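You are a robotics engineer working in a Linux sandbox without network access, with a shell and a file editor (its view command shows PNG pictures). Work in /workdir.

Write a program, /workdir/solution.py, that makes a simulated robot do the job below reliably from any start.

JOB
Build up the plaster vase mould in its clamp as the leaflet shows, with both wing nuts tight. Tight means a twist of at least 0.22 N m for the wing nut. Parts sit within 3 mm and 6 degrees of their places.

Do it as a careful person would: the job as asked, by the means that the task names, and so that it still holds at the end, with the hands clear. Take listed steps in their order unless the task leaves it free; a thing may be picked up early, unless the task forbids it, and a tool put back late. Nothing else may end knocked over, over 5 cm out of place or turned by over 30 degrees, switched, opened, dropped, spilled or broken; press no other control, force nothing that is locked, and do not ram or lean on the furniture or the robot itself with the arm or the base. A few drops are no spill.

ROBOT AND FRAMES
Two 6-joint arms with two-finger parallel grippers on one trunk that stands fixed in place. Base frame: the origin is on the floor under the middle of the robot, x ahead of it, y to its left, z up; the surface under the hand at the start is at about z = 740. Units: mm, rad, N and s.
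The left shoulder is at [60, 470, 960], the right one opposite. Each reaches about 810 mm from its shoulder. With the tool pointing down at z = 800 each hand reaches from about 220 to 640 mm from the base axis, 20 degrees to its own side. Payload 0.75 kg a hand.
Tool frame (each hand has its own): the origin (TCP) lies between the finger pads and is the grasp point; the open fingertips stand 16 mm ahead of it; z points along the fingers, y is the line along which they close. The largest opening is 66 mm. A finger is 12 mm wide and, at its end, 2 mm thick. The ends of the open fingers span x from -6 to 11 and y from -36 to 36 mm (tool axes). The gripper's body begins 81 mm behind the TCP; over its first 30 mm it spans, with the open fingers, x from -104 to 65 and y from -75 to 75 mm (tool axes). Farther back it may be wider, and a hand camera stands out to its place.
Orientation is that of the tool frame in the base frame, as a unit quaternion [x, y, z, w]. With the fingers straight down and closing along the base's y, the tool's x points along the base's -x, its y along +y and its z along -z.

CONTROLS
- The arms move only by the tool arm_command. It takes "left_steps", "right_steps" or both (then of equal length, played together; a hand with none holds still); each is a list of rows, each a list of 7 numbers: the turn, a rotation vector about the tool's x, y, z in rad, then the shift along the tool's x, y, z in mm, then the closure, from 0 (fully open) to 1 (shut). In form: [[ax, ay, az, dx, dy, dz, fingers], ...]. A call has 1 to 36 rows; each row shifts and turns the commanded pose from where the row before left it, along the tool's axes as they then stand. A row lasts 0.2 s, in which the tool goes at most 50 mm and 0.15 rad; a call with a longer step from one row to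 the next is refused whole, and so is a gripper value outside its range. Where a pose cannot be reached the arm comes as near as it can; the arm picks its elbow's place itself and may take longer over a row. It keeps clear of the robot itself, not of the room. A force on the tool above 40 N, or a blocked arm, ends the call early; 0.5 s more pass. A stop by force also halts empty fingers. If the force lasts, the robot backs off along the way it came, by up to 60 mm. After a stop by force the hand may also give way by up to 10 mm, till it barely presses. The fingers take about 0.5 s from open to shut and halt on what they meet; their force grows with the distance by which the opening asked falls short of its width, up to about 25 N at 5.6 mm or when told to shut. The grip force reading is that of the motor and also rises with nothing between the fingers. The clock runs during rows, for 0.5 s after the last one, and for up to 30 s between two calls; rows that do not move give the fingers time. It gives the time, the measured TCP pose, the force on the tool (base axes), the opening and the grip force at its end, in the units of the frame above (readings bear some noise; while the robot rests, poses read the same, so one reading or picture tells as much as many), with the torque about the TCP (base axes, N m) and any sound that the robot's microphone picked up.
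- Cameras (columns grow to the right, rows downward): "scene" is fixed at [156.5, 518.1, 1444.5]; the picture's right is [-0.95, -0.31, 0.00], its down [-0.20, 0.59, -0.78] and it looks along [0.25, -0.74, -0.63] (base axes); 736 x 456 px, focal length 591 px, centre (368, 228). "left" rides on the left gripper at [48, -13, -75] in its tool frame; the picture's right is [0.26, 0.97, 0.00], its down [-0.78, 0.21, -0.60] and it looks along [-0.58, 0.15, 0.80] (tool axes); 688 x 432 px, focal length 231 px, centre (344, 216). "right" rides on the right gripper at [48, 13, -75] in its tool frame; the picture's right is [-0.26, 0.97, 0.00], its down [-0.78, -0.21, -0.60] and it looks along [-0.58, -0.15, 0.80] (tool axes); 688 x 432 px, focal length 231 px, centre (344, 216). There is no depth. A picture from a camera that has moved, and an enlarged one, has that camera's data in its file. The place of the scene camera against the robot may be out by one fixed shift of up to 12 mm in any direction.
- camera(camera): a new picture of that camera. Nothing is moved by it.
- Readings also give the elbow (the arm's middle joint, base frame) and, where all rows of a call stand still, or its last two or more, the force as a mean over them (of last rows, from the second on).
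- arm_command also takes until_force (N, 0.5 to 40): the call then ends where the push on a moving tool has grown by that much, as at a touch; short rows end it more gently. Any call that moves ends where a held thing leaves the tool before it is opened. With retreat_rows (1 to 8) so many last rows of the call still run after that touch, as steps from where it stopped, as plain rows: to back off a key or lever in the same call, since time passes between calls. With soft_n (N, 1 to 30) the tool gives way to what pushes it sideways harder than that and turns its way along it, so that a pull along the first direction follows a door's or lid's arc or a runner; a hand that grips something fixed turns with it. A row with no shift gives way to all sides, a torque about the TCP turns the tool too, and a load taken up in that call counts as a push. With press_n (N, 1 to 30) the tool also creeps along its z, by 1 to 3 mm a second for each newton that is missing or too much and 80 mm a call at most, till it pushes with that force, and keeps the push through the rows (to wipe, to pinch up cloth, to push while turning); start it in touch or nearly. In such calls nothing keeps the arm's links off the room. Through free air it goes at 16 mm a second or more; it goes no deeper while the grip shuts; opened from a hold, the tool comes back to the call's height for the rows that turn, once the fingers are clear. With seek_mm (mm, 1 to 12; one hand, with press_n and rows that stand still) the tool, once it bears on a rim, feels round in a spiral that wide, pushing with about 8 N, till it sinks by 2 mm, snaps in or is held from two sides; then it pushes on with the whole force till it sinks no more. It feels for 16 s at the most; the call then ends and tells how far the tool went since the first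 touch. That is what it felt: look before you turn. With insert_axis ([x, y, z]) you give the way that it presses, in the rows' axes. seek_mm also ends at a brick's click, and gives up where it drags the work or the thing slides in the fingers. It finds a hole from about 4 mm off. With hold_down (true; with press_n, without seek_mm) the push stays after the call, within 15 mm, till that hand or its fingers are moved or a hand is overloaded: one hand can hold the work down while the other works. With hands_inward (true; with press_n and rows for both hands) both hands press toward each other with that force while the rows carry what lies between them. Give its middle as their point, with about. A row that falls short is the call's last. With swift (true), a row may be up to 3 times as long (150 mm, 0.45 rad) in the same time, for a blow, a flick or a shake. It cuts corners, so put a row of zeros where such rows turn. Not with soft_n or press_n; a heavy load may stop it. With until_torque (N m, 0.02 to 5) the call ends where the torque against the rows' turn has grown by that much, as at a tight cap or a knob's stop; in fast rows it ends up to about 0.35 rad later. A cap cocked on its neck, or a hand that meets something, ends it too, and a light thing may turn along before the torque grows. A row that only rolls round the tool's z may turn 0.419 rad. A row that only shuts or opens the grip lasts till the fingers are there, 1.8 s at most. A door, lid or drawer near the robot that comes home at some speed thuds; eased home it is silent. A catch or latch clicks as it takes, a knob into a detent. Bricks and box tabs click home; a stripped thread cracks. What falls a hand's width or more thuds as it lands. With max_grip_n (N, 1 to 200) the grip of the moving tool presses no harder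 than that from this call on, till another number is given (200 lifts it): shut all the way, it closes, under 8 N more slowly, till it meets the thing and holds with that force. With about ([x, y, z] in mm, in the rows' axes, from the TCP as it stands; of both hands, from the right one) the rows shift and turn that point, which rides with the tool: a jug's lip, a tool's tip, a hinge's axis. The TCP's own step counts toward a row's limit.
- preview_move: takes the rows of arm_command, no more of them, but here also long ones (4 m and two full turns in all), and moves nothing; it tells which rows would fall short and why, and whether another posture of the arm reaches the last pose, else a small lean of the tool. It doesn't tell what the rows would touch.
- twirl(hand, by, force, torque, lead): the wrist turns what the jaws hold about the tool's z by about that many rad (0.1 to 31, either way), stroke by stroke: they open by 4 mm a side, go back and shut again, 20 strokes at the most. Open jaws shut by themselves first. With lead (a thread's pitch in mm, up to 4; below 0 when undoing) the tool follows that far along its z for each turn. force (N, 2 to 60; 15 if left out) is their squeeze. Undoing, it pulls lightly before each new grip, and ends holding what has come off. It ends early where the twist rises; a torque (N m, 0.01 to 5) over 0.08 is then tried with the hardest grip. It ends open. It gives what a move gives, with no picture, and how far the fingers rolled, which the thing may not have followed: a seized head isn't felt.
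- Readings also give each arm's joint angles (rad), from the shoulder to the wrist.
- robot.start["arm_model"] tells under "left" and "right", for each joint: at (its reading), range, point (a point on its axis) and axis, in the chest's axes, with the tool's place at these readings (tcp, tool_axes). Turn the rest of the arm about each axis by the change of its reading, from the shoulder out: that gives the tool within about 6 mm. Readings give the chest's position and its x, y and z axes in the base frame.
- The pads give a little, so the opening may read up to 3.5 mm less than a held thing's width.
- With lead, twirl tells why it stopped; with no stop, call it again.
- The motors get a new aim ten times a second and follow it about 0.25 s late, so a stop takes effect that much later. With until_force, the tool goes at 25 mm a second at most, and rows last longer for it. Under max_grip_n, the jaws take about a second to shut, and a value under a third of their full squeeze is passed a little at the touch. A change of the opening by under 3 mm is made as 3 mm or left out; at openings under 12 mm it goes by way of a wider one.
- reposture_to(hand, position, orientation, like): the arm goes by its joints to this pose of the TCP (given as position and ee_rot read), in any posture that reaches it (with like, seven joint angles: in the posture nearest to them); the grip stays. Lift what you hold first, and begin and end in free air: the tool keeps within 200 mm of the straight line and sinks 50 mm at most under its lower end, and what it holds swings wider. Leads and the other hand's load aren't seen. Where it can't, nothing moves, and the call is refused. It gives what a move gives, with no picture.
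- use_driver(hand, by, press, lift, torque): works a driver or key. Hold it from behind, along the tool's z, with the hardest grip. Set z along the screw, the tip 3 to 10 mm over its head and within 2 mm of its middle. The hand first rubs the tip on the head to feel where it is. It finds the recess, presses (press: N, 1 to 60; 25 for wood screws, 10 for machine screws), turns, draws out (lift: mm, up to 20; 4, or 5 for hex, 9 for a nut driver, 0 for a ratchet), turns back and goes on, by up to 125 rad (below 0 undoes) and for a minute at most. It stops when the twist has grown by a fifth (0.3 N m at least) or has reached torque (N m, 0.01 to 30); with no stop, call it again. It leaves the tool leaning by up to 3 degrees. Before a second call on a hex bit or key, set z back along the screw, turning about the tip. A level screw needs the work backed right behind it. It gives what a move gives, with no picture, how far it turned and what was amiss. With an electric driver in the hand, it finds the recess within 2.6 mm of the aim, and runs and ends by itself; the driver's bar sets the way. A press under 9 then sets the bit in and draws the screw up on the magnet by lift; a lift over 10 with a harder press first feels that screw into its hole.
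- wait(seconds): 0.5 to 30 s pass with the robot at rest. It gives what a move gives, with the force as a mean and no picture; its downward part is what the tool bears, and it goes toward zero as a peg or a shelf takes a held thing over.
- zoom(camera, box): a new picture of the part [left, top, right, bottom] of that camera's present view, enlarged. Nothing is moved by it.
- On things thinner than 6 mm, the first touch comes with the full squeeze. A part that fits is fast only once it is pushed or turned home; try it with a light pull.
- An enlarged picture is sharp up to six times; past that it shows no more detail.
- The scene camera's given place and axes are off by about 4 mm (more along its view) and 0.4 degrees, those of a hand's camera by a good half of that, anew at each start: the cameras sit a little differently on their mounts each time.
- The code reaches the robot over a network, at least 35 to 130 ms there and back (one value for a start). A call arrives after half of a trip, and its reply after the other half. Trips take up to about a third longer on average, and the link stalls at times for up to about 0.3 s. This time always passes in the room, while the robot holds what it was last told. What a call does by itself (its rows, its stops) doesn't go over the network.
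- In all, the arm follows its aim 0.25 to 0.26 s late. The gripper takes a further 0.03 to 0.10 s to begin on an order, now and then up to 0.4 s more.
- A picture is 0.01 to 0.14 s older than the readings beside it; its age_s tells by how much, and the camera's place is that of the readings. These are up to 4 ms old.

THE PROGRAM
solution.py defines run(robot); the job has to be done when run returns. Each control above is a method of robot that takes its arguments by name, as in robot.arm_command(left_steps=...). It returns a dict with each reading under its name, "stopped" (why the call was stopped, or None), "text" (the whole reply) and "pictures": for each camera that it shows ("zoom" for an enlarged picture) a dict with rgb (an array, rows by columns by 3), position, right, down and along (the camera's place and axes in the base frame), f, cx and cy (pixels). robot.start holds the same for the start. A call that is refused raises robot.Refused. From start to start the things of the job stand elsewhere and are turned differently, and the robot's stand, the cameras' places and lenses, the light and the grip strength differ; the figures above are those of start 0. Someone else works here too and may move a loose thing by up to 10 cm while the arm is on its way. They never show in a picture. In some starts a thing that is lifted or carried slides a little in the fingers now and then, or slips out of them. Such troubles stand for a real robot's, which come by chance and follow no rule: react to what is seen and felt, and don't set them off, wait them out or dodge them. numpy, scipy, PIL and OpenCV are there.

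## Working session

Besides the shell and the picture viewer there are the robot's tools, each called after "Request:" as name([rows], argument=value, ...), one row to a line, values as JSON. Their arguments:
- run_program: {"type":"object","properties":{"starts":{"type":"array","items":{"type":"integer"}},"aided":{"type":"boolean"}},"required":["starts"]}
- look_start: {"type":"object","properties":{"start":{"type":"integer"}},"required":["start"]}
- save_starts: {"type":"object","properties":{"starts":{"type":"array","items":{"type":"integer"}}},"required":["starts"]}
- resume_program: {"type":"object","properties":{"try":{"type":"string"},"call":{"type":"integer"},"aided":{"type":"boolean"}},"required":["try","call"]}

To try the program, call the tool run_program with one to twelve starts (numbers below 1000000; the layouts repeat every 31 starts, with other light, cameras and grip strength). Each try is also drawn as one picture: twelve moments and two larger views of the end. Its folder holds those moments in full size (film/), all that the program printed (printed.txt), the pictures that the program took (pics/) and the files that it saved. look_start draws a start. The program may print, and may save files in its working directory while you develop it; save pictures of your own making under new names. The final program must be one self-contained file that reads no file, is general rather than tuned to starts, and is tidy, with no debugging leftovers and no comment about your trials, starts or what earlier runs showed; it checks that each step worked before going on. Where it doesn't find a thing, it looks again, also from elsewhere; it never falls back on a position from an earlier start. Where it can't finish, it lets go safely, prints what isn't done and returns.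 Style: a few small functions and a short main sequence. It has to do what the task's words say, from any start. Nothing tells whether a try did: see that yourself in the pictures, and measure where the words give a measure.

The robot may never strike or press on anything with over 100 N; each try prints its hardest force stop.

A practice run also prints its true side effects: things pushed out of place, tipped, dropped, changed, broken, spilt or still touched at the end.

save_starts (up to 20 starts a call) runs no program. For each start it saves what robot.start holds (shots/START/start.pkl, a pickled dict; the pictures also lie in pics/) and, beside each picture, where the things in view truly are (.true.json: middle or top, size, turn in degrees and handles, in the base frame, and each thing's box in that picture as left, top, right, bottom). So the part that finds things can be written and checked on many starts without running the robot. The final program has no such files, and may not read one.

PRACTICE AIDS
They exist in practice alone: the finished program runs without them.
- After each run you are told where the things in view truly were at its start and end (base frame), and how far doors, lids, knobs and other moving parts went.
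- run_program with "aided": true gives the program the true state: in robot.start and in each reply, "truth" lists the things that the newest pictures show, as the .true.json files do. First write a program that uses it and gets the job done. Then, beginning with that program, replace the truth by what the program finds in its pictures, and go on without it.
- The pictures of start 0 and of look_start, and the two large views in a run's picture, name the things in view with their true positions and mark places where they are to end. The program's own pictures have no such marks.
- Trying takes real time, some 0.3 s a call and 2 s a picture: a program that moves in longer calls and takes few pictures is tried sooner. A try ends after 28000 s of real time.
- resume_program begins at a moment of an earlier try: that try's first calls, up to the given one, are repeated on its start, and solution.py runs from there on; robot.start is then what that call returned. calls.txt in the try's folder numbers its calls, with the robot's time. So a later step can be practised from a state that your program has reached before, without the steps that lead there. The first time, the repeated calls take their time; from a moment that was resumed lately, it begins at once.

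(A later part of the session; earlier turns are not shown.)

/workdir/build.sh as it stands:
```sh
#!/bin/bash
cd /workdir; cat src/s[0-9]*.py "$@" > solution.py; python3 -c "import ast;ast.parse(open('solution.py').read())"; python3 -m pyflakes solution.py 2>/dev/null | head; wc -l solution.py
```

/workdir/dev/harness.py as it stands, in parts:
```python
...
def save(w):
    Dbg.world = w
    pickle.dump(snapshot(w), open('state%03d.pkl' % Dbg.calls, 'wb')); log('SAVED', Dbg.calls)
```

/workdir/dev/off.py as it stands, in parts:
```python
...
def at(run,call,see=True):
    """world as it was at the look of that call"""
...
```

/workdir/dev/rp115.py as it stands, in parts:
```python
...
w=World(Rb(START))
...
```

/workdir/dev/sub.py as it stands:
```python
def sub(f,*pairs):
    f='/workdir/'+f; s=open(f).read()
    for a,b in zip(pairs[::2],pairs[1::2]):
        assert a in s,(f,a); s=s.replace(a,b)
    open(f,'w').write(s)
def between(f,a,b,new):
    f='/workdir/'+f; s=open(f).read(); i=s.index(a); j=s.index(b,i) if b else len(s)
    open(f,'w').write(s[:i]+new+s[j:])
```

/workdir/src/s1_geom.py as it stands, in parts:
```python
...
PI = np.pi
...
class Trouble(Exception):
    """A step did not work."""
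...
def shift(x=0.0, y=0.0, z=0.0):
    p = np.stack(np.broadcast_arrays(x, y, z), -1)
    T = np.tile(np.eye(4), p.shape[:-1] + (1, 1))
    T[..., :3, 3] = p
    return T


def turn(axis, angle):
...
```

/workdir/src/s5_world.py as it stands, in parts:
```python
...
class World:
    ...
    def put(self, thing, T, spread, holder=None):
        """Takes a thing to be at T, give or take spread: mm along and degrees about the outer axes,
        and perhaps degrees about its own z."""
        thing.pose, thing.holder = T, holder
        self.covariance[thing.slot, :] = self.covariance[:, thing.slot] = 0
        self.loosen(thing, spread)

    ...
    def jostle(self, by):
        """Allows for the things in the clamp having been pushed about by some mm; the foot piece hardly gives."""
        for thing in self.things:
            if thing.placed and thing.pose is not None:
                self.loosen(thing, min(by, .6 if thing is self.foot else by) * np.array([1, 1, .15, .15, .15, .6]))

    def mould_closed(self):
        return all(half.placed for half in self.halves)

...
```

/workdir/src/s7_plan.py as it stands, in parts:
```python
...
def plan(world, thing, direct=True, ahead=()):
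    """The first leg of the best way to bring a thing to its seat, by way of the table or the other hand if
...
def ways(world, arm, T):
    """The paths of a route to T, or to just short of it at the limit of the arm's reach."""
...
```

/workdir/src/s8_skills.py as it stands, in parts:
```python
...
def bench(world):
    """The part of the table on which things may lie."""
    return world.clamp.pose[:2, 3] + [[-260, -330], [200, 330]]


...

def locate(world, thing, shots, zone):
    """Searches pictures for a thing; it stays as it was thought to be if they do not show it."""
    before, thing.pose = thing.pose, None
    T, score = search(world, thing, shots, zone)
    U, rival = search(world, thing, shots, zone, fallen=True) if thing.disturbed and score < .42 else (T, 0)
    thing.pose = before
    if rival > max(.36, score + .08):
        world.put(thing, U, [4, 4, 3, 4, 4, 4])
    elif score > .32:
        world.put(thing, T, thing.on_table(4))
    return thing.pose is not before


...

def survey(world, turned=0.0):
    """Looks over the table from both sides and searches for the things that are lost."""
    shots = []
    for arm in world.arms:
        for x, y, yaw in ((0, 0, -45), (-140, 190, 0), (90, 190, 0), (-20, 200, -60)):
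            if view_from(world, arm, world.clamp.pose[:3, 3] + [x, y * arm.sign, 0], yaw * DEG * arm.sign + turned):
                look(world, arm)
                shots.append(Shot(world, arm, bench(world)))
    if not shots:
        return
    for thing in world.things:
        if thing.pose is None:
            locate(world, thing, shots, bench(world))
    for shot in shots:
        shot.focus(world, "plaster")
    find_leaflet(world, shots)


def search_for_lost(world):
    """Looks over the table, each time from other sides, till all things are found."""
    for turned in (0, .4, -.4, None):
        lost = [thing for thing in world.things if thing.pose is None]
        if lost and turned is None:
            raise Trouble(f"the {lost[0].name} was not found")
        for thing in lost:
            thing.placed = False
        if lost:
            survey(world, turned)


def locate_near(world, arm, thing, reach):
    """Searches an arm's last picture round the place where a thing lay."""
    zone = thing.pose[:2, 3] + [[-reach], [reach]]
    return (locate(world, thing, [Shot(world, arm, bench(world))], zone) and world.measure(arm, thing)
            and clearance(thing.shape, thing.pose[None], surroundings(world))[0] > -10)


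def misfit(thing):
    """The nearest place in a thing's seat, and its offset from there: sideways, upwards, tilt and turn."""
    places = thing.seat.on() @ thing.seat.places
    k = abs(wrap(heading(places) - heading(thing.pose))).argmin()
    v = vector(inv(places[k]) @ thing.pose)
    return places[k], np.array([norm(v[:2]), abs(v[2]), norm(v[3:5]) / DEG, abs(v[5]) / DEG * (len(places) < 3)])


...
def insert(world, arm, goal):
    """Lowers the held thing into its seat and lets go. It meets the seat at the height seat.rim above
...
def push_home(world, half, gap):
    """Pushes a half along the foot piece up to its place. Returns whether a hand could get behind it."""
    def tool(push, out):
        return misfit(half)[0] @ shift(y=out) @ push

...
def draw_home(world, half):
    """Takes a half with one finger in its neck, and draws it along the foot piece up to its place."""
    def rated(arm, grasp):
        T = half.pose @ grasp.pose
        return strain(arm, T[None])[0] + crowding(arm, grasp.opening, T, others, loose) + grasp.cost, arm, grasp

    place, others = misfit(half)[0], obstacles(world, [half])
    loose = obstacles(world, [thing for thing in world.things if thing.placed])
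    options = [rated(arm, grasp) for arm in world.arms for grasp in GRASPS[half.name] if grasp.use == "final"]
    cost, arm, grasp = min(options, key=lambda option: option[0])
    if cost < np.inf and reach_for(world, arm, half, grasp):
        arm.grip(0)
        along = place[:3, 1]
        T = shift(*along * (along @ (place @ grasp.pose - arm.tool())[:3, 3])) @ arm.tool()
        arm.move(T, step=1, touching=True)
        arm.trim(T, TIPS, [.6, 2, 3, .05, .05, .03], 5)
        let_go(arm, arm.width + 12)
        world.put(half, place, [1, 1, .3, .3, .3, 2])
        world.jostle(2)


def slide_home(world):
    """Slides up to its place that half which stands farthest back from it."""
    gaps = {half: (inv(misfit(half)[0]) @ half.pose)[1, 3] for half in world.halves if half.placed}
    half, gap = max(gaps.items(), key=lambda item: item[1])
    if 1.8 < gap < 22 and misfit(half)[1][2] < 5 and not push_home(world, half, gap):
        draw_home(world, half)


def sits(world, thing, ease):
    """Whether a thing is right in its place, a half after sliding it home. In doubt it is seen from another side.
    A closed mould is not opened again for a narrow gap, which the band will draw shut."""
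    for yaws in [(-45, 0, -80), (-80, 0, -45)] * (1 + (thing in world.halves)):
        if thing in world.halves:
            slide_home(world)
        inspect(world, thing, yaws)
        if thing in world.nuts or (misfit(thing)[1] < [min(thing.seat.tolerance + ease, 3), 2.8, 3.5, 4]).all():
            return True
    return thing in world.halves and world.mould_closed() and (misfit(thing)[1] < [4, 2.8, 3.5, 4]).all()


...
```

```bash
cd /workdir; export OMP_NUM_THREADS=1 OPENBLAS_NUM_THREADS=1; python3 - <<'E'
import sys; sys.path.insert(0,'dev')
from sub import sub, between
f='src/s8_skills.py'
sub(f,'def locate(world, thing, shots, zone):','def locate(world, thing, shots, zone, least=.32):',
'    elif score > .32:\n','    elif score > least:\n',
'def survey(world, turned=0.0):','def survey(world, turned, least):',
'            locate(world, thing, shots, bench(world))\n','            locate(world, thing, shots, bench(world), least)\n')
between(f,'def search_for_lost(world):','def locate_near','''def search_for_lost(world):
    """Looks over the table, each time from other sides, till all things are found.
    In the end a faint match will do, as each thing is checked from close by before it is taken."""
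    for turned, least in ((0, .32), (.4, .32), (-.4, .32), (.15, .23), (None, None)):
        lost = [thing for thing in world.things if thing.pose is None]
        if lost and turned is None:
            raise Trouble(f"the {lost[0].name} was not found")
        for thing in lost:
            thing.placed = False
        if lost:
            survey(world, turned, least)


''')
sub(f,'''    """Takes a half with one finger in its neck, and draws it along the foot piece up to its place."""
''','''    """Takes a half with one finger in its neck, and draws it along the foot piece up to its place.
    Returns whether a hand could get at it."""
''','''        world.put(half, place, [1, 1, .3, .3, .3, 2])
        world.jostle(2)

''','''        world.put(half, place, [1, 1, .3, .3, .3, 2])
        world.jostle(2)
    return cost < np.inf

''')
between(f,'def slide_home(world):','def sits','''def slide_home(world):
    """Slides up to its place that half which stands farthest back from it, of those that a hand gets at."""
    gaps = {half: (inv(misfit(half)[0]) @ half.pose)[1, 3] for half in world.halves if half.placed}
    for half, gap in sorted(gaps.items(), key=lambda item: -item[1]):
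        if 1.8 < gap < 22 and misfit(half)[1][2] < 5 and (push_home(world, half, gap) or draw_home(world, half)):
            return


''')
E
diff -r bak/src_045 src; awk 'length>120' src/*.py; ./build.sh
cat >> dev/rp115.py <<'E'
arm=w.arms[1]; arm.width=66
print('closed',w.mould_closed())
try: print(plan(w,w.halves[0])[1:4])
except Trouble as t: print(t)
try: print(plan(w,w.halves[1])[1:4])
except Trouble as t: print(t)
p=ways(w,arm,shift(230,400,1080)@turn(Y,PI)); print(len(p[0]),len(p[1]), arm.tool((p[0]+p[1])[-1])[:3,3])
for x in (570,575,580,585,590,595,600,605,610,615,620):
    try: p=ways(w,arm,shift(x,200,950)@turn(Y,PI)); print(x, arm.tool((p[0]+p[1])[-1])[:3,3])
    except Trouble as t: print(x,t)
E
python3 dev/rp115.py | tail -22
```

```text
diff -r bak/src_045/s5_world.py src/s5_world.py
66a67,69
>     def mould_closed(self):
>         return all(half.placed for half in self.halves)
> 
160c163
<         covered = self.foot if all(half.placed for half in self.halves) else None
---
>         covered = self.foot if self.mould_closed() else None
diff -r bak/src_045/s6_search.py src/s6_search.py
17,18c17,20
<         self.colours = {"blue": warm < -.5, "wood": (abs(warm - .62) < .33) & (green < .13),
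<                         "brass": (warm > .5) & (green > .14), "plaster": (r + g + b > .6) & (abs(warm) < .22)}
---
>         burnt = view.rgb > 250
>         self.colours = {"blue": warm < -.5, "brass": (warm > .5) & (green > .14),
>                         "wood": (abs(warm - .62) < .33) & (green < .13 + .12 * burnt[..., 0]),
>                         "plaster": (r + g + b > .6) & (abs(warm) < .22) | burnt.all(2)}
diff -r bak/src_045/s7_plan.py src/s7_plan.py
231c231,232
<     """The (arm, grasp) pairs to plan with: the plain ones, and a few awkward ones that get at the thing."""
---
>     """The (arm, grasp) pairs to plan with: the plain ones, and a few awkward ones that get at the thing.
>     A half that stands against the other one is never taken askew, as that would knock the other over."""
242a244,245
>     if thing in world.halves and world.mould_closed():
>         return plain
367,368c370,373
<     q, possible = arm.joints(T)
<     if not possible:
---
>     """The paths of a route to T, or to just short of it at the limit of the arm's reach."""
>     inward = (arm.base - T)[:2, 3]
>     q, possible = arm.joints(shift(*np.outer(inward / norm(inward), [0, 3, 6, 9])) @ T)
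>     if not possible.any():
369a375
>     q = q[possible.argmax()]
diff -r bak/src_045/s8_skills.py src/s8_skills.py
58c58
< def locate(world, thing, shots, zone):
---
> def locate(world, thing, shots, zone, least=.32):
66c66
<     elif score > .32:
---
>     elif score > least:
81c81
< def survey(world, turned=0.0):
---
> def survey(world, turned, least):
93c93
<             locate(world, thing, shots, bench(world))
---
>             locate(world, thing, shots, bench(world), least)
100,101c100,102
<     """Looks over the table, each time from other sides, till all things are found."""
<     for turned in (0, .4, -.4, None):
---
>     """Looks over the table, each time from other sides, till all things are found.
>     In the end a faint match will do, as each thing is checked from close by before it is taken."""
>     for turned, least in ((0, .32), (.4, .32), (-.4, .32), (.15, .23), (None, None)):
108c109
<             survey(world, turned)
---
>             survey(world, turned, least)
440c441,442
<     """Takes a half with one finger in its neck, and draws it along the foot piece up to its place."""
---
>     """Takes a half with one finger in its neck, and draws it along the foot piece up to its place.
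>     Returns whether a hand could get at it."""
457a460
>     return cost < np.inf
461c464
<     """Slides up to its place that half which stands farthest back from it."""
---
>     """Slides up to its place that half which stands farthest back from it, of those that a hand gets at."""
463,465c466,468
<     half, gap = max(gaps.items(), key=lambda item: item[1])
<     if 1.8 < gap < 22 and misfit(half)[1][2] < 5 and not push_home(world, half, gap):
<         draw_home(world, half)
---
>     for half, gap in sorted(gaps.items(), key=lambda item: -item[1]):
>         if 1.8 < gap < 22 and misfit(half)[1][2] < 5 and (push_home(world, half, gap) or draw_home(world, half)):
>             return
469c472,473
<     """Whether a thing is right in its place, a half after sliding it home. In doubt it is seen from another side."""
---
>     """Whether a thing is right in its place, a half after sliding it home. In doubt it is seen from another side.
>     A closed mould is not opened again for a narrow gap, which the band will draw shut."""
476c480
<     return False
---
>     return thing in world.halves and world.mould_closed() and (misfit(thing)[1] < [4, 2.8, 3.5, 4]).all()
2031 solution.py
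273 True 0.97 [2.8 0.  0.  0.3] [array([ 1.1,  2.5,  0. ,  0. , -0. , -0.3]), array([ 0.3,  0. ,  0.3,  0.2, -0.4,  0.1])]
closed True
found no way to move the mould half
(Grasp(pose=array([[-1. ,  0. , -0.2,  3.5],
       [ 0. ,  1. ,  0. , 22. ],
       [ 0.2,  0. , -1. , 78.4],
       [ 0. ,  0. ,  0. ,  1. ]]), width=27, opening=41, use='final', cost=14), array([[  1. ,   0. ,   0. , 411.4],
       [  0. ,   1. ,   0. , 251.3],
       [  0. ,   0. ,   1. , 740. ],
       [  0. ,   0. ,   0. ,   1. ]]), 'table')
41 0 [ 230.  400. 1080.]
570 [562.  204.2 950. ]
575 the left arm does not reach
580 the left arm does not reach
585 the left arm does not reach
590 the left arm does not reach
595 the left arm does not reach
600 the left arm does not reach
605 the left arm does not reach
610 the left arm does not reach
615 the left arm does not reach
620 the left arm does not reach
```

```bash
cd /workdir; cp -r src bak/src_046; cp solution.py bak/solution_046.py; tail -5 solution.py
```

```text
    except Exception as trouble:
        missing = ", ".join(thing.name for thing in world.things[1:] if not thing.placed) or "nothing"
        print(f"Not finished: {trouble}. Not in place: {missing}. The wing nuts are not both tight.")
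    for arm in world.arms:
        withdraw(world, arm)
```

Request:
run_program(starts=[110,116,117,118,119,120,121,122,123,124,125,126])

```text
start 110: the program ran to its end; ended at 1921 s after 742 calls; force stops 0; side effects: none; picture: runs/046_start110/film.png
truly, at the start (base frame, mm): plaster foot piece middle [628.0, -331.0, 754.0], turned -51.0 degrees; plaster mould half middle [668.0, 120.0, 780.0], turned -96.0 degrees; plaster mould half middle [531.0, 124.0, 780.0], turned -73.0 degrees; mould band middle [476.0, -299.0, 748.0], turned -97.0 degrees; plaster pouring collar middle [430.0, 131.0, 754.0], turned -170.0 degrees; clamp bar middle [384.0, -100.0, 747.0], turned 68.0 degrees; wing nut middle [401.0, 49.0, 748.0], turned -84.0 degrees; wing nut middle [365.0, -259.0, 748.0], turned -52.0 degrees; firing rod middle [455.0, 211.0, 763.0], turned 0.0 degrees; firing rod middle [455.0, 251.0, 763.0], turned 0.0 degrees; firing rod middle [455.0, 291.0, 763.0], turned 0.0 degrees; drilled post middle [595.0, 250.0, 838.0], turned -90.0 degrees; rod rest middle [500.0, 250.0, 753.0], turned -90.0 degrees; square foot middle [520.0, 410.0, 759.0], turned -90.0 degrees
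truly, at the end (base frame, mm): plaster foot piece middle [540.0, -130.0, 772.0], turned -90.0 degrees; plaster mould half middle [560.0, -130.0, 816.0], turned -90.0 degrees; plaster mould half middle [523.0, -130.0, 816.0], turned 90.0 degrees; mould band middle [541.0, -130.0, 829.0], turned 90.0 degrees; plaster pouring collar middle [541.0, -131.0, 863.0], turned 129.0 degrees; clamp bar middle [540.0, -129.0, 885.0], turned -90.0 degrees; wing nut middle [540.0, -48.0, 903.0], turned 129.0 degrees; wing nut middle [540.0, -212.0, 903.0], turned 155.0 degrees
Trying again: the fingers missed the mould half
The mould is built up in its clamp and both wing nuts are tight.

start 116: the program ran to its end; ended at 1347 s after 467 calls; force stops 0; side effects: none; picture: runs/046_start116/film.png
truly, at the start (base frame, mm): plaster foot piece middle [490.0, -311.0, 754.0], turned -85.0 degrees; plaster mould half middle [527.0, 97.0, 780.0], turned -128.0 degrees; plaster mould half middle [537.0, -152.0, 780.0], turned -111.0 degrees; mould band middle [309.0, -308.0, 748.0], turned 118.0 degrees; plaster pouring collar middle [317.0, 94.0, 754.0], turned 137.0 degrees; clamp bar middle [252.0, -102.0, 747.0], turned -86.0 degrees; wing nut middle [324.0, -71.0, 748.0], turned 34.0 degrees; wing nut middle [351.0, -192.0, 748.0], turned -42.0 degrees; firing rod middle [355.0, 211.0, 763.0], turned 0.0 degrees; drilled post middle [495.0, 250.0, 838.0], turned -90.0 degrees; firing rod middle [355.0, 251.0, 763.0], turned 0.0 degrees; rod rest middle [400.0, 250.0, 753.0], turned -90.0 degrees; firing rod middle [355.0, 291.0, 763.0], turned 0.0 degrees; mould leaflet middle [695.0, -191.0, 873.0], turned -89.0 degrees
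truly, at the end (base frame, mm): plaster foot piece middle [440.0, -130.0, 772.0], turned -90.0 degrees; plaster mould half middle [421.0, -129.0, 816.0], turned 90.0 degrees; plaster mould half middle [458.0, -129.0, 816.0], turned -90.0 degrees; mould band middle [440.0, -129.0, 829.0], turned -90.0 degrees; plaster pouring collar middle [440.0, -129.0, 863.0], turned 116.0 degrees; clamp bar middle [350.0, -123.0, 830.0], turned 13.0 degrees; wing nut middle [324.0, -71.0, 748.0], turned 34.0 degrees; wing nut middle [351.0, -192.0, 748.0], turned -42.0 degrees; firing rod middle [355.0, 291.0, 763.0], turned 0.0 degrees; firing rod middle [355.0, 251.0, 763.0], turned 0.0 degrees; square foot middle [420.0, 410.0, 759.0], turned -90.0 degrees; firing rod middle [355.0, 211.0, 763.0], turned 0.0 degrees; drilled post middle [495.0, 250.0, 838.0], turned -90.0 degrees; rod rest middle [400.0, 250.0, 753.0], turned -90.0 degrees; bead board middle [400.0, 580.0, 746.0], turned -90.0 degrees
Trying again: the fingers missed the mould half
Trying again: the mould half has slid in the fingers
Trying again: the right arm was stopped: stopped in row 6 (right hand): the held thing left the tool; the commanded pose is now the measured one
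Trying again: the right arm was stopped: stopped in row 35 (right hand): the held thing left the tool; the commanded pose is now the measured one
Trying again: found no way to move the bar
Trying again: the bar is not where it was
Trying again: the bar is not where it was
Trying again: found no way to move the bar
Trying again: the bar is not where it was
Not finished: found no way to move the bar. Not in place: bar, wing nut, wing nut. The wing nuts are not both tight.

start 117: the program ran to its end; ended at 1680 s after 670 calls; force stops 0; side effects: none; picture: runs/046_start117/film.png
truly, at the start (base frame, mm): plaster foot piece middle [520.0, -221.0, 754.0], turned -114.0 degrees; plaster mould half middle [516.0, 142.0, 780.0], turned 121.0 degrees; plaster mould half middle [388.0, 200.0, 780.0], turned 114.0 degrees; mould band middle [372.0, -233.0, 748.0], turned 155.0 degrees; plaster pouring collar middle [555.0, -77.0, 754.0], turned 73.0 degrees; clamp bar middle [268.0, 22.0, 747.0], turned -84.0 degrees; wing nut middle [275.0, 240.0, 748.0], turned 51.0 degrees; wing nut middle [333.0, -61.0, 748.0], turned -105.0 degrees; drilled post middle [495.0, 350.0, 838.0], turned -90.0 degrees; firing rod middle [355.0, 310.0, 763.0], turned 0.0 degrees; firing rod middle [355.0, 350.0, 763.0], turned 0.0 degrees; firing rod middle [355.0, 390.0, 763.0], turned 0.0 degrees; rod rest middle [400.0, 350.0, 753.0], turned -90.0 degrees
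truly, at the end (base frame, mm): plaster foot piece middle [440.0, -30.0, 772.0], turned -90.0 degrees; plaster mould half middle [459.0, -30.0, 816.0], turned -90.0 degrees; plaster mould half middle [422.0, -30.0, 816.0], turned 90.0 degrees; mould band middle [440.0, -29.0, 829.0], turned 90.0 degrees; plaster pouring collar middle [440.0, -30.0, 863.0], turned 49.0 degrees; clamp bar middle [440.0, -30.0, 885.0], turned -90.0 degrees; wing nut middle [440.0, 52.0, 903.0], turned 23.0 degrees; wing nut middle [440.0, -112.0, 903.0], turned -113.0 degrees; firing rod middle [355.0, 390.0, 763.0], turned 0.0 degrees; firing rod middle [355.0, 350.0, 763.0], turned 0.0 degrees; firing rod middle [355.0, 310.0, 763.0], turned 0.0 degrees; drilled post middle [495.0, 350.0, 838.0], turned -90.0 degrees; rod rest middle [400.0, 350.0, 753.0], turned -90.0 degrees; square foot middle [420.0, 510.0, 759.0], turned -90.0 degrees
truly, parts that move: brown post carton front top flap turns from 90 (shut) to 0 (open) degrees: 0 at the start, 0 to 0 on the way, 0 at the end
The mould is built up in its clamp and both wing nuts are tight.

start 118: the program ran to its end; ended at 2351 s after 940 calls; force stops 0; side effects: none; picture: runs/046_start118/film.png
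truly, at the start (base frame, mm): plaster foot piece middle [473.0, -352.0, 754.0], turned 11.0 degrees; plaster mould half middle [506.0, 75.0, 780.0], turned -52.0 degrees; plaster mould half middle [395.0, 24.0, 780.0], turned 126.0 degrees; mould band middle [302.0, -322.0, 748.0], turned -48.0 degrees; plaster pouring collar middle [353.0, 127.0, 754.0], turned -41.0 degrees; clamp bar middle [256.0, -15.0, 747.0], turned -98.0 degrees; wing nut middle [535.0, -122.0, 748.0], turned -80.0 degrees; wing nut middle [520.0, -191.0, 748.0], turned -72.0 degrees; firing rod middle [355.0, 211.0, 763.0], turned 0.0 degrees; firing rod middle [355.0, 251.0, 763.0], turned 0.0 degrees; drilled post middle [495.0, 250.0, 838.0], turned -90.0 degrees; firing rod middle [355.0, 291.0, 763.0], turned 0.0 degrees; rod rest middle [400.0, 250.0, 753.0], turned -90.0 degrees
truly, at the end (base frame, mm): plaster foot piece middle [439.0, -129.0, 772.0], turned 90.0 degrees; plaster mould half middle [457.0, -129.0, 816.0], turned -90.0 degrees; plaster mould half middle [421.0, -129.0, 816.0], turned 90.0 degrees; mould band middle [439.0, -129.0, 829.0], turned 90.0 degrees; plaster pouring collar middle [440.0, -129.0, 863.0], turned -103.0 degrees; clamp bar middle [441.0, -129.0, 885.0], turned -90.0 degrees; wing nut middle [440.0, -48.0, 903.0], turned 146.0 degrees; wing nut middle [440.0, -212.0, 903.0], turned -39.0 degrees; square foot middle [420.0, 410.0, 759.0], turned -90.0 degrees; drilled post middle [495.0, 250.0, 838.0], turned -90.0 degrees; rod rest middle [400.0, 250.0, 753.0], turned -90.0 degrees; bead board middle [400.0, 580.0, 746.0], turned -90.0 degrees
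Trying again: the right arm was stopped: stopped in row 5 (right hand): the held thing left the tool; the commanded pose is now the measured one
Trying again: the right arm was stopped: stopped in row 7 (right hand): the held thing left the tool; the commanded pose is now the measured one
Trying again: the right arm was stopped: stopped in row 7 (right hand): the held thing left the tool; the commanded pose is now the measured one
Trying again: the left arm was stopped: stopped in row 7 (left hand): the held thing left the tool; the commanded pose is now the measured one
The mould is built up in its clamp and both wing nuts are tight.

start 119: the program ran to its end; ended at 1892 s after 696 calls; force stops 0; side effects: none; picture: runs/046_start119/film.png
truly, at the start (base frame, mm): plaster foot piece middle [466.0, -235.0, 754.0], turned -84.0 degrees; plaster mould half middle [487.0, 184.0, 780.0], turned -140.0 degrees; plaster mould half middle [326.0, 125.0, 780.0], turned -168.0 degrees; mould band middle [330.0, -239.0, 748.0], turned 89.0 degrees; plaster pouring collar middle [314.0, 237.0, 754.0], turned 138.0 degrees; clamp bar middle [270.0, -33.0, 747.0], turned -105.0 degrees; wing nut middle [555.0, -9.0, 748.0], turned 55.0 degrees; wing nut middle [359.0, -105.0, 748.0], turned -39.0 degrees; firing rod middle [355.0, 311.0, 763.0], turned 0.0 degrees; firing rod middle [355.0, 351.0, 763.0], turned 0.0 degrees; drilled post middle [495.0, 350.0, 838.0], turned -90.0 degrees; firing rod middle [355.0, 391.0, 763.0], turned 0.0 degrees; rod rest middle [400.0, 350.0, 753.0], turned -90.0 degrees
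truly, at the end (base frame, mm): plaster foot piece middle [440.0, -30.0, 772.0], turned 90.0 degrees; plaster mould half middle [459.0, -29.0, 816.0], turned -90.0 degrees; plaster mould half middle [423.0, -30.0, 816.0], turned 90.0 degrees; mould band middle [441.0, -29.0, 829.0], turned -89.0 degrees; plaster pouring collar middle [441.0, -30.0, 863.0], turned 24.0 degrees; clamp bar middle [439.0, -29.0, 885.0], turned 90.0 degrees; wing nut middle [440.0, 52.0, 903.0], turned 9.0 degrees; wing nut middle [440.0, -112.0, 903.0], turned 65.0 degrees; firing rod middle [355.0, 391.0, 763.0], turned 0.0 degrees; firing rod middle [355.0, 351.0, 763.0], turned 0.0 degrees; firing rod middle [355.0, 311.0, 763.0], turned 0.0 degrees; drilled post middle [495.0, 350.0, 838.0], turned -90.0 degrees; rod rest middle [400.0, 350.0, 753.0], turned -90.0 degrees; square foot middle [420.0, 510.0, 759.0], turned -90.0 degrees
truly, parts that move: brown post carton left top flap turns from 90 (shut) to 0 (open) degrees: 0 at the start, 0 to 0 on the way, 0 at the end
Trying again: the wing nut is not where it was
The mould is built up in its clamp and both wing nuts are tight.

start 120: the program ran to its end; ended at 1728 s after 734 calls; force stops 0; side effects: none; picture: runs/046_start120/film.png
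truly, at the start (base frame, mm): plaster foot piece middle [543.0, -201.0, 754.0], turned -175.0 degrees; plaster mould half middle [502.0, 123.0, 780.0], turned -65.0 degrees; plaster mould half middle [425.0, 227.0, 780.0], turned 153.0 degrees; mould band middle [300.0, -210.0, 748.0], turned -146.0 degrees; plaster pouring collar middle [333.0, -49.0, 754.0], turned -147.0 degrees; clamp bar middle [247.0, 14.0, 747.0], turned -92.0 degrees; wing nut middle [325.0, 230.0, 748.0], turned -152.0 degrees; wing nut middle [370.0, 141.0, 748.0], turned 118.0 degrees; firing rod middle [355.0, 310.0, 763.0], turned 0.0 degrees; drilled post middle [495.0, 350.0, 838.0], turned -90.0 degrees; firing rod middle [355.0, 350.0, 763.0], turned 0.0 degrees; firing rod middle [355.0, 390.0, 763.0], turned 0.0 degrees; rod rest middle [400.0, 350.0, 753.0], turned -90.0 degrees; mould leaflet middle [734.0, -87.0, 873.0], turned -94.0 degrees
truly, at the end (base frame, mm): plaster foot piece middle [440.0, -31.0, 772.0], turned -90.0 degrees; plaster mould half middle [458.0, -31.0, 816.0], turned -90.0 degrees; plaster mould half middle [421.0, -31.0, 816.0], turned 90.0 degrees; mould band middle [440.0, -31.0, 829.0], turned -90.0 degrees; plaster pouring collar middle [440.0, -30.0, 863.0], turned -104.0 degrees; clamp bar middle [440.0, -29.0, 885.0], turned -90.0 degrees; wing nut middle [440.0, 52.0, 903.0], turned -170.0 degrees; wing nut middle [440.0, -112.0, 903.0], turned 29.0 degrees; firing rod middle [355.0, 390.0, 763.0], turned 0.0 degrees; firing rod middle [355.0, 350.0, 763.0], turned 0.0 degrees; firing rod middle [355.0, 310.0, 763.0], turned 0.0 degrees; drilled post middle [495.0, 350.0, 838.0], turned -90.0 degrees; rod rest middle [400.0, 350.0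, 753.0], turned -90.0 degrees; square foot middle [420.0, 510.0, 759.0], turned -90.0 degrees
The mould is built up in its clamp and both wing nuts are tight.

start 121: the program ran to its end; ended at 1872 s after 772 calls; force stops 0; side effects: none; picture: runs/046_start121/film.png
truly, at the start (base frame, mm): plaster foot piece middle [513.0, -225.0, 754.0], turned -102.0 degrees; plaster mould half middle [535.0, 199.0, 780.0], turned 174.0 degrees; plaster mould half middle [407.0, 156.0, 780.0], turned 84.0 degrees; mould band middle [341.0, -259.0, 748.0], turned -78.0 degrees; plaster pouring collar middle [314.0, 200.0, 754.0], turned 74.0 degrees; clamp bar middle [307.0, -5.0, 747.0], turned -87.0 degrees; wing nut middle [518.0, 120.0, 748.0], turned -63.0 degrees; wing nut middle [361.0, -146.0, 748.0], turned -130.0 degrees; drilled post middle [495.0, 350.0, 838.0], turned -90.0 degrees; firing rod middle [355.0, 311.0, 763.0], turned 0.0 degrees; firing rod middle [355.0, 351.0, 763.0], turned 0.0 degrees; firing rod middle [355.0, 391.0, 763.0], turned 0.0 degrees; rod rest middle [400.0, 350.0, 753.0], turned -90.0 degrees; mould leaflet middle [694.0, -85.0, 873.0], turned -90.0 degrees; square foot middle [420.0, 510.0, 759.0], turned -90.0 degrees
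truly, at the end (base frame, mm): plaster foot piece middle [440.0, -31.0, 772.0], turned 90.0 degrees; plaster mould half middle [458.0, -30.0, 816.0], turned -90.0 degrees; plaster mould half middle [422.0, -30.0, 816.0], turned 90.0 degrees; mould band middle [439.0, -30.0, 829.0], turned 90.0 degrees; plaster pouring collar middle [440.0, -30.0, 863.0], turned 150.0 degrees; clamp bar middle [440.0, -31.0, 885.0], turned 90.0 degrees; wing nut middle [440.0, 52.0, 903.0], turned 26.0 degrees; wing nut middle [440.0, -112.0, 903.0], turned 109.0 degrees; firing rod middle [355.0, 391.0, 763.0], turned 0.0 degrees; firing rod middle [355.0, 351.0, 763.0], turned 0.0 degrees; firing rod middle [355.0, 311.0, 763.0], turned 0.0 degrees; drilled post middle [495.0, 350.0, 838.0], turned -90.0 degrees; rod rest middle [400.0, 350.0, 753.0], turned -90.0 degrees; square foot middle [420.0, 510.0, 759.0], turned -90.0 degrees
Trying again: the wing nut is not where it was
Trying again: the wing nut is not where it was
The mould is built up in its clamp and both wing nuts are tight.

start 122: the program ran to its end; ended at 1652 s after 695 calls; force stops 0; side effects: none; picture: runs/046_start122/film.png
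truly, at the start (base frame, mm): plaster foot piece middle [568.0, -376.0, 754.0], turned 69.0 degrees; plaster mould half middle [503.0, 49.0, 780.0], turned -93.0 degrees; plaster mould half middle [358.0, 78.0, 780.0], turned 83.0 degrees; mould band middle [396.0, -393.0, 748.0], turned -90.0 degrees; plaster pouring collar middle [310.0, -59.0, 754.0], turned -74.0 degrees; clamp bar middle [313.0, -219.0, 747.0], turned -77.0 degrees; wing nut middle [602.0, -207.0, 748.0], turned 134.0 degrees; wing nut middle [392.0, -198.0, 748.0], turned -122.0 degrees; firing rod middle [405.0, 161.0, 763.0], turned 0.0 degrees; firing rod middle [405.0, 201.0, 763.0], turned 0.0 degrees; drilled post middle [545.0, 200.0, 838.0], turned -90.0 degrees; firing rod middle [405.0, 241.0, 763.0], turned 0.0 degrees; rod rest middle [450.0, 200.0, 753.0], turned -90.0 degrees; square foot middle [470.0, 360.0, 759.0], turned -90.0 degrees
truly, at the end (base frame, mm): plaster foot piece middle [489.0, -179.0, 772.0], turned 90.0 degrees; plaster mould half middle [508.0, -179.0, 816.0], turned -91.0 degrees; plaster mould half middle [471.0, -179.0, 816.0], turned 89.0 degrees; mould band middle [489.0, -179.0, 829.0], turned 89.0 degrees; plaster pouring collar middle [490.0, -179.0, 863.0], turned -130.0 degrees; clamp bar middle [491.0, -180.0, 885.0], turned 90.0 degrees; wing nut middle [490.0, -262.0, 903.0], turned -157.0 degrees; wing nut middle [490.0, -98.0, 903.0], turned 111.0 degrees; firing rod middle [405.0, 241.0, 763.0], turned 0.0 degrees; square foot middle [470.0, 360.0, 759.0], turned -90.0 degrees; firing rod middle [405.0, 201.0, 763.0], turned 0.0 degrees; bead board middle [450.0, 530.0, 746.0], turned -90.0 degrees; firing rod middle [405.0, 161.0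, 763.0], turned 0.0 degrees; drilled post middle [545.0, 200.0, 838.0], turned -90.0 degrees
Trying again: the mould half is not where it was
The mould is built up in its clamp and both wing nuts are tight.

start 123: the program ran to its end; ended at 1668 s after 611 calls; force stops 0; side effects: none; picture: runs/046_start123/film.png
truly, at the start (base frame, mm): plaster foot piece middle [607.0, -265.0, 754.0], turned -91.0 degrees; plaster mould half middle [588.0, 122.0, 780.0], turned 17.0 degrees; plaster mould half middle [474.0, 140.0, 780.0], turned 119.0 degrees; mould band middle [494.0, -282.0, 748.0], turned -12.0 degrees; plaster pouring collar middle [317.0, 143.0, 754.0], turned 17.0 degrees; clamp bar middle [321.0, -99.0, 747.0], turned -96.0 degrees; wing nut middle [604.0, -140.0, 748.0], turned 93.0 degrees; wing nut middle [388.0, -180.0, 748.0], turned -68.0 degrees; firing rod middle [405.0, 260.0, 763.0], turned 0.0 degrees; firing rod middle [405.0, 300.0, 763.0], turned 0.0 degrees; drilled post middle [545.0, 300.0, 838.0], turned -90.0 degrees; firing rod middle [405.0, 340.0, 763.0], turned 0.0 degrees; rod rest middle [450.0, 300.0, 753.0], turned -90.0 degrees
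truly, at the end (base frame, mm): plaster foot piece middle [490.0, -80.0, 772.0], turned -91.0 degrees; plaster mould half middle [508.0, -80.0, 816.0], turned -90.0 degrees; plaster mould half middle [471.0, -80.0, 816.0], turned 90.0 degrees; mould band middle [489.0, -79.0, 829.0], turned -90.0 degrees; clamp bar middle [489.0, -80.0, 885.0], turned 90.0 degrees; wing nut middle [566.0, -156.0, 750.0], turned 118.0 degrees; wing nut middle [490.0, -162.0, 903.0], turned -3.0 degrees; firing rod middle [405.0, 340.0, 763.0], turned 0.0 degrees; firing rod middle [405.0, 300.0, 763.0], turned 0.0 degrees; firing rod middle [405.0, 260.0, 763.0], turned 0.0 degrees; square foot middle [470.0, 460.0, 759.0], turned -90.0 degrees; drilled post middle [545.0, 300.0, 838.0], turned -90.0 degrees; rod rest middle [450.0, 300.0, 753.0], turned -90.0 degrees
truly, parts that move: brown post carton back top flap turns from 90 (shut) to 0 (open) degrees: 0 at the start, 0 to 0 on the way, 0 at the end
Trying again: the right arm was stopped: stopped in row 6 (right hand): the held thing left the tool; the commanded pose is now the measured one
Trying again: the right arm was stopped: stopped in row 7 (right hand): the held thing left the tool; the commanded pose is now the measured one
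Trying again: found no way to move the wing nut
Not finished: found no way to move the wing nut. Not in place: wing nut. The wing nuts are not both tight.

start 124: the program ran to its end; ended at 1811 s after 764 calls; force stops 0; side effects: none; picture: runs/046_start124/film.png
truly, at the start (base frame, mm): plaster foot piece middle [536.0, -339.0, 754.0], turned -92.0 degrees; plaster mould half middle [523.0, 110.0, 780.0], turned -50.0 degrees; plaster mould half middle [486.0, 21.0, 780.0], turned 177.0 degrees; mould band middle [322.0, -350.0, 748.0], turned 98.0 degrees; plaster pouring collar middle [341.0, 78.0, 754.0], turned 76.0 degrees; clamp bar middle [258.0, -137.0, 747.0], turned -95.0 degrees; wing nut middle [332.0, 0.0, 748.0], turned 118.0 degrees; wing nut middle [550.0, -73.0, 748.0], turned -128.0 degrees; firing rod middle [355.0, 210.0, 763.0], turned 0.0 degrees; drilled post middle [495.0, 250.0, 838.0], turned -90.0 degrees; firing rod middle [355.0, 250.0, 763.0], turned 0.0 degrees; rod rest middle [400.0, 250.0, 753.0], turned -90.0 degrees; firing rod middle [355.0, 290.0, 763.0], turned 0.0 degrees; square foot middle [420.0, 410.0, 759.0], turned -90.0 degrees; mould leaflet middle [695.0, -188.0, 873.0], turned -91.0 degrees
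truly, at the end (base frame, mm): plaster foot piece middle [440.0, -129.0, 772.0], turned 90.0 degrees; plaster mould half middle [458.0, -129.0, 816.0], turned -90.0 degrees; plaster mould half middle [421.0, -130.0, 816.0], turned 90.0 degrees; mould band middle [440.0, -129.0, 829.0], turned -90.0 degrees; plaster pouring collar middle [439.0, -129.0, 863.0], turned 102.0 degrees; clamp bar middle [441.0, -130.0, 885.0], turned -90.0 degrees; wing nut middle [440.0, -48.0, 903.0], turned 126.0 degrees; wing nut middle [440.0, -212.0, 903.0], turned 96.0 degrees; square foot middle [420.0, 410.0, 759.0], turned -90.0 degrees; drilled post middle [495.0, 250.0, 838.0], turned -90.0 degrees; rod rest middle [400.0, 250.0, 753.0], turned -90.0 degrees; bead board middle [400.0, 580.0, 746.0], turned -90.0 degrees
Trying again: the fingers missed the mould half
Trying again: the fingers missed the mould half
The mould is built up in its clamp and both wing nuts are tight.

start 125: the program ran to its end; ended at 1898 s after 755 calls; force stops 0; side effects: none; picture: runs/046_start125/film.png
truly, at the start (base frame, mm): plaster foot piece middle [546.0, -284.0, 754.0], turned 92.0 degrees; plaster mould half middle [568.0, 117.0, 780.0], turned 34.0 degrees; plaster mould half middle [447.0, 111.0, 780.0], turned 126.0 degrees; mould band middle [353.0, -256.0, 748.0], turned -116.0 degrees; plaster pouring collar middle [328.0, 111.0, 754.0], turned -86.0 degrees; clamp bar middle [330.0, -45.0, 747.0], turned -84.0 degrees; wing nut middle [577.0, -83.0, 748.0], turned -152.0 degrees; wing nut middle [328.0, 177.0, 748.0], turned -124.0 degrees; firing rod middle [405.0, 260.0, 763.0], turned 0.0 degrees; firing rod middle [405.0, 300.0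, 763.0], turned 0.0 degrees; drilled post middle [545.0, 300.0, 838.0], turned -90.0 degrees; firing rod middle [405.0, 340.0, 763.0], turned 0.0 degrees; rod rest middle [450.0, 300.0, 753.0], turned -90.0 degrees
truly, at the end (base frame, mm): plaster foot piece middle [489.0, -80.0, 772.0], turned 90.0 degrees; plaster mould half middle [508.0, -80.0, 816.0], turned -90.0 degrees; plaster mould half middle [471.0, -80.0, 816.0], turned 90.0 degrees; mould band middle [489.0, -80.0, 829.0], turned 90.0 degrees; plaster pouring collar middle [491.0, -80.0, 863.0], turned -133.0 degrees; clamp bar middle [490.0, -80.0, 885.0], turned 89.0 degrees; wing nut middle [490.0, -162.0, 903.0], turned 68.0 degrees; wing nut middle [490.0, 2.0, 903.0], turned 140.0 degrees; firing rod middle [405.0, 340.0, 763.0], turned 0.0 degrees; firing rod middle [405.0, 300.0, 763.0], turned 0.0 degrees; firing rod middle [405.0, 260.0, 763.0], turned 0.0 degrees; square foot middle [470.0, 460.0, 759.0], turned -90.0 degrees; drilled post middle [545.0, 300.0, 838.0], turned -90.0 degrees; rod rest middle [450.0, 300.0, 753.0], turned -90.0 degrees
Trying again: the wing nut is not where it was
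The mould is built up in its clamp and both wing nuts are tight.

start 126: the program ran to its end; ended at 1712 s after 722 calls; force stops 0; side effects: none; picture: runs/046_start126/film.png
truly, at the start (base frame, mm): plaster foot piece middle [558.0, -212.0, 754.0], turned -85.0 degrees; plaster mould half middle [517.0, 87.0, 780.0], turned -19.0 degrees; plaster mould half middle [408.0, 211.0, 780.0], turned -46.0 degrees; mould band middle [328.0, -201.0, 748.0], turned -118.0 degrees; plaster pouring collar middle [513.0, 216.0, 754.0], turned 38.0 degrees; clamp bar middle [305.0, 9.0, 747.0], turned -116.0 degrees; wing nut middle [553.0, -20.0, 748.0], turned -162.0 degrees; wing nut middle [405.0, 119.0, 748.0], turned 50.0 degrees; firing rod middle [355.0, 311.0, 763.0], turned 0.0 degrees; drilled post middle [495.0, 350.0, 838.0], turned -90.0 degrees; firing rod middle [355.0, 351.0, 763.0], turned 0.0 degrees; rod rest middle [400.0, 350.0, 753.0], turned -90.0 degrees; firing rod middle [355.0, 391.0, 763.0], turned 0.0 degrees; mould leaflet middle [728.0, -84.0, 873.0], turned -86.0 degrees
truly, at the end (base frame, mm): plaster foot piece middle [440.0, -30.0, 772.0], turned -90.0 degrees; plaster mould half middle [459.0, -31.0, 816.0], turned -90.0 degrees; plaster mould half middle [422.0, -30.0, 816.0], turned 90.0 degrees; mould band middle [440.0, -30.0, 829.0], turned -90.0 degrees; plaster pouring collar middle [440.0, -31.0, 863.0], turned -55.0 degrees; clamp bar middle [440.0, -29.0, 885.0], turned -91.0 degrees; wing nut middle [440.0, -112.0, 903.0], turned -175.0 degrees; wing nut middle [440.0, 52.0, 903.0], turned 23.0 degrees; firing rod middle [355.0, 391.0, 763.0], turned 0.0 degrees; firing rod middle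 [355.0, 351.0, 763.0], turned 0.0 degrees; firing rod middle [355.0, 311.0, 763.0], turned 0.0 degrees; drilled post middle [495.0, 350.0, 838.0], turned -90.0 degrees; rod rest middle [400.0, 350.0, 753.0], turned -90.0 degrees; square foot middle [420.0, 510.0, 759.0], turned -90.0 degrees
truly, parts that move: brown post carton back top flap turns from 90 (shut) to 0 (open) degrees: 0 at the start, 0 to 0 on the way, 0 at the end
Trying again: the foot piece has slid in the fingers
The mould is built up in its clamp and both wing nuts are tight.
```

View /workdir/runs/046_start116/film.png

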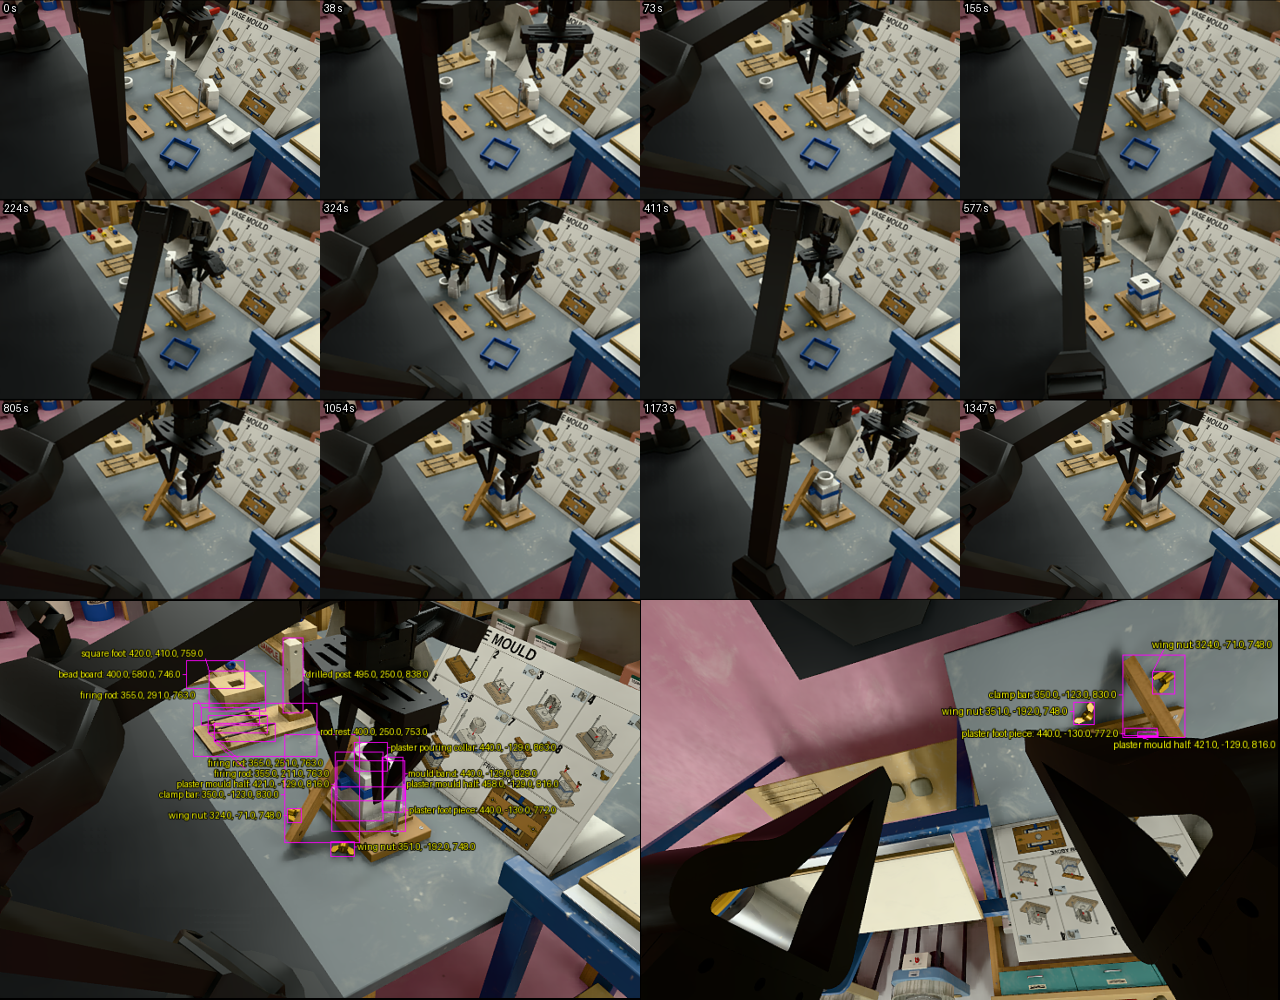

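View /workdir/runs/046_start123/film.png

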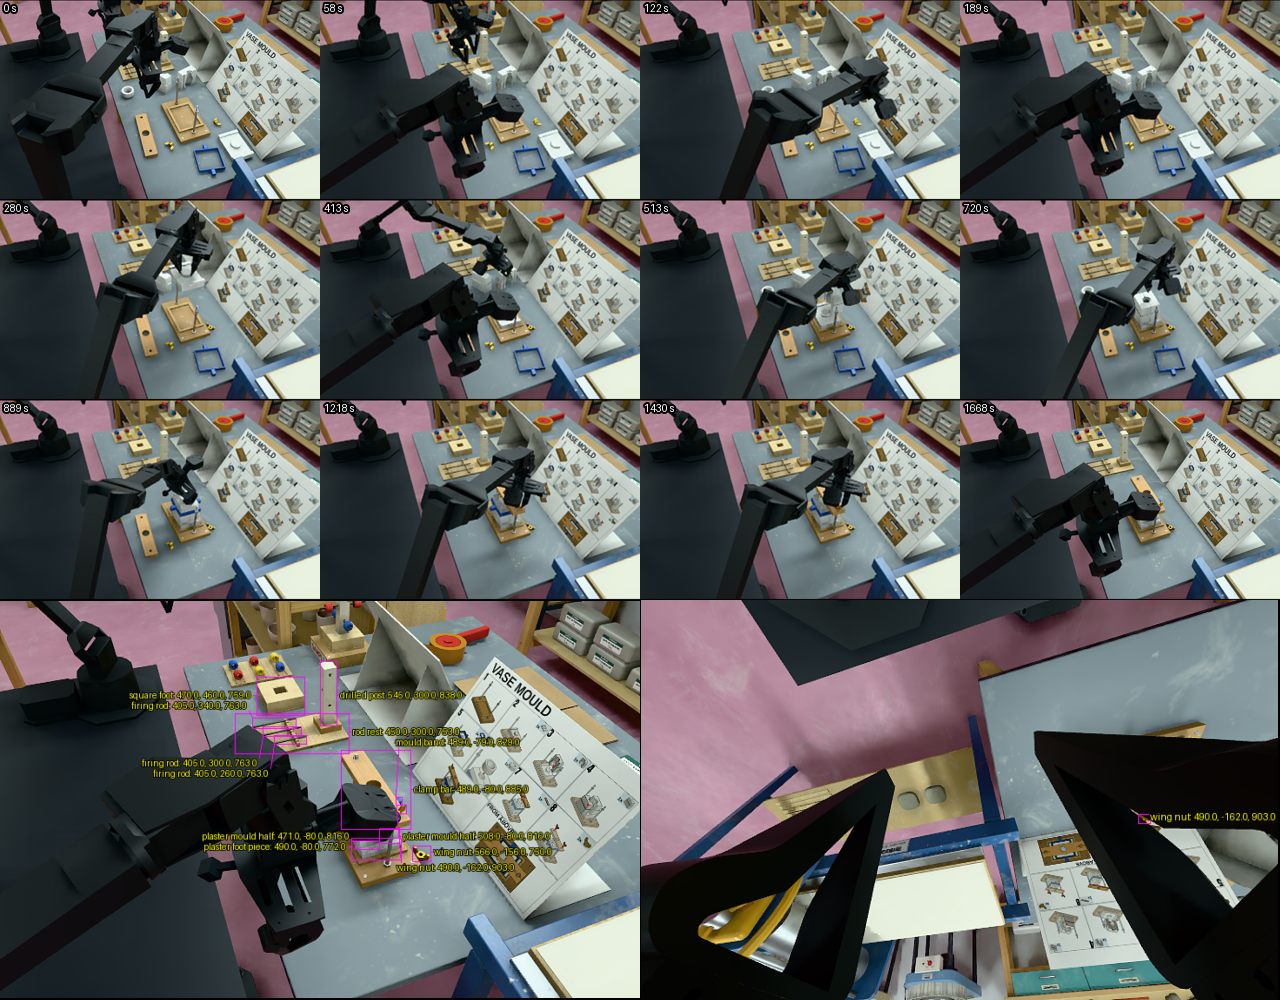

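```bash
cd /workdir; python3 -c "
from PIL import Image
import numpy as np,glob
ims=[]
for s in (110,117,118,119,120,121,122,124,125,126):
    im=Image.open(sorted(glob.glob(f'runs/046_start{s}/film/*.png'))[-1]).convert('RGB'); ims.append(np.array(im.resize((480,300))))
ims+=[ims[0]*0]*2
Image.fromarray(np.vstack([np.hstack(ims[i:i+4]) for i in range(0,12,4)])).save('/tmp/c.png')
"; cat dev/mc2.py | head -40
```

```text
# quick: can any grasp get at a moved thing at its own stage?
import sys; args2=sys.argv[1:]; sys.argv=['x','0','0']
exec(open('/workdir/dev/mc.py').read().rsplit("if __name__",1)[0])
def graspable(w,t,others):
    G=sorted(GRASPS[t.name],key=lambda g:g.cost); T=np.array([entry(t.pose,g) for g in G])
    for k,s in np.argwhere(np.transpose([strain(a,T) for a in w.arms])<np.inf):
        g=G[k]; f=finger_shape(g.opening)
        if f.lowest(T[k])>.3 and crowding(w.arms[s],g.opening,T[k],others,others)<np.inf and (g.cost<4 or clearance(f,T[k][None],[(t.shape,t.pose)])[0]>-1): return g.cost
for name in args2[1:]:
    name=name.replace('_',' ')
    CASES=[c for c in cases() if c[2]==name]; n=bad=0; t0=time.time()
    for seed in range(int(args2[0])):
        m=make(seed)
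        if not m: continue
        run,c,w,t=m; n+=1
        if graspable(w,t,obstacles(w,[t])) is None:
            fixed=[(u.shape,u.pose) for u in w.things if u is w.clamp or u.placed]+surroundings(w)
            r=graspable(w,t,fixed); bad+=r is None
            print('  ',name,seed,run,c,w.clamp.pose[:2,3].round(),(t.pose[:2,3]-w.clamp.pose[:2,3]).round(),round(heading(t.pose)/DEG),'HARD' if r is None else 'loose blocks',flush=True)
    print(name,n,bad,round(time.time()-t0),flush=True)
```

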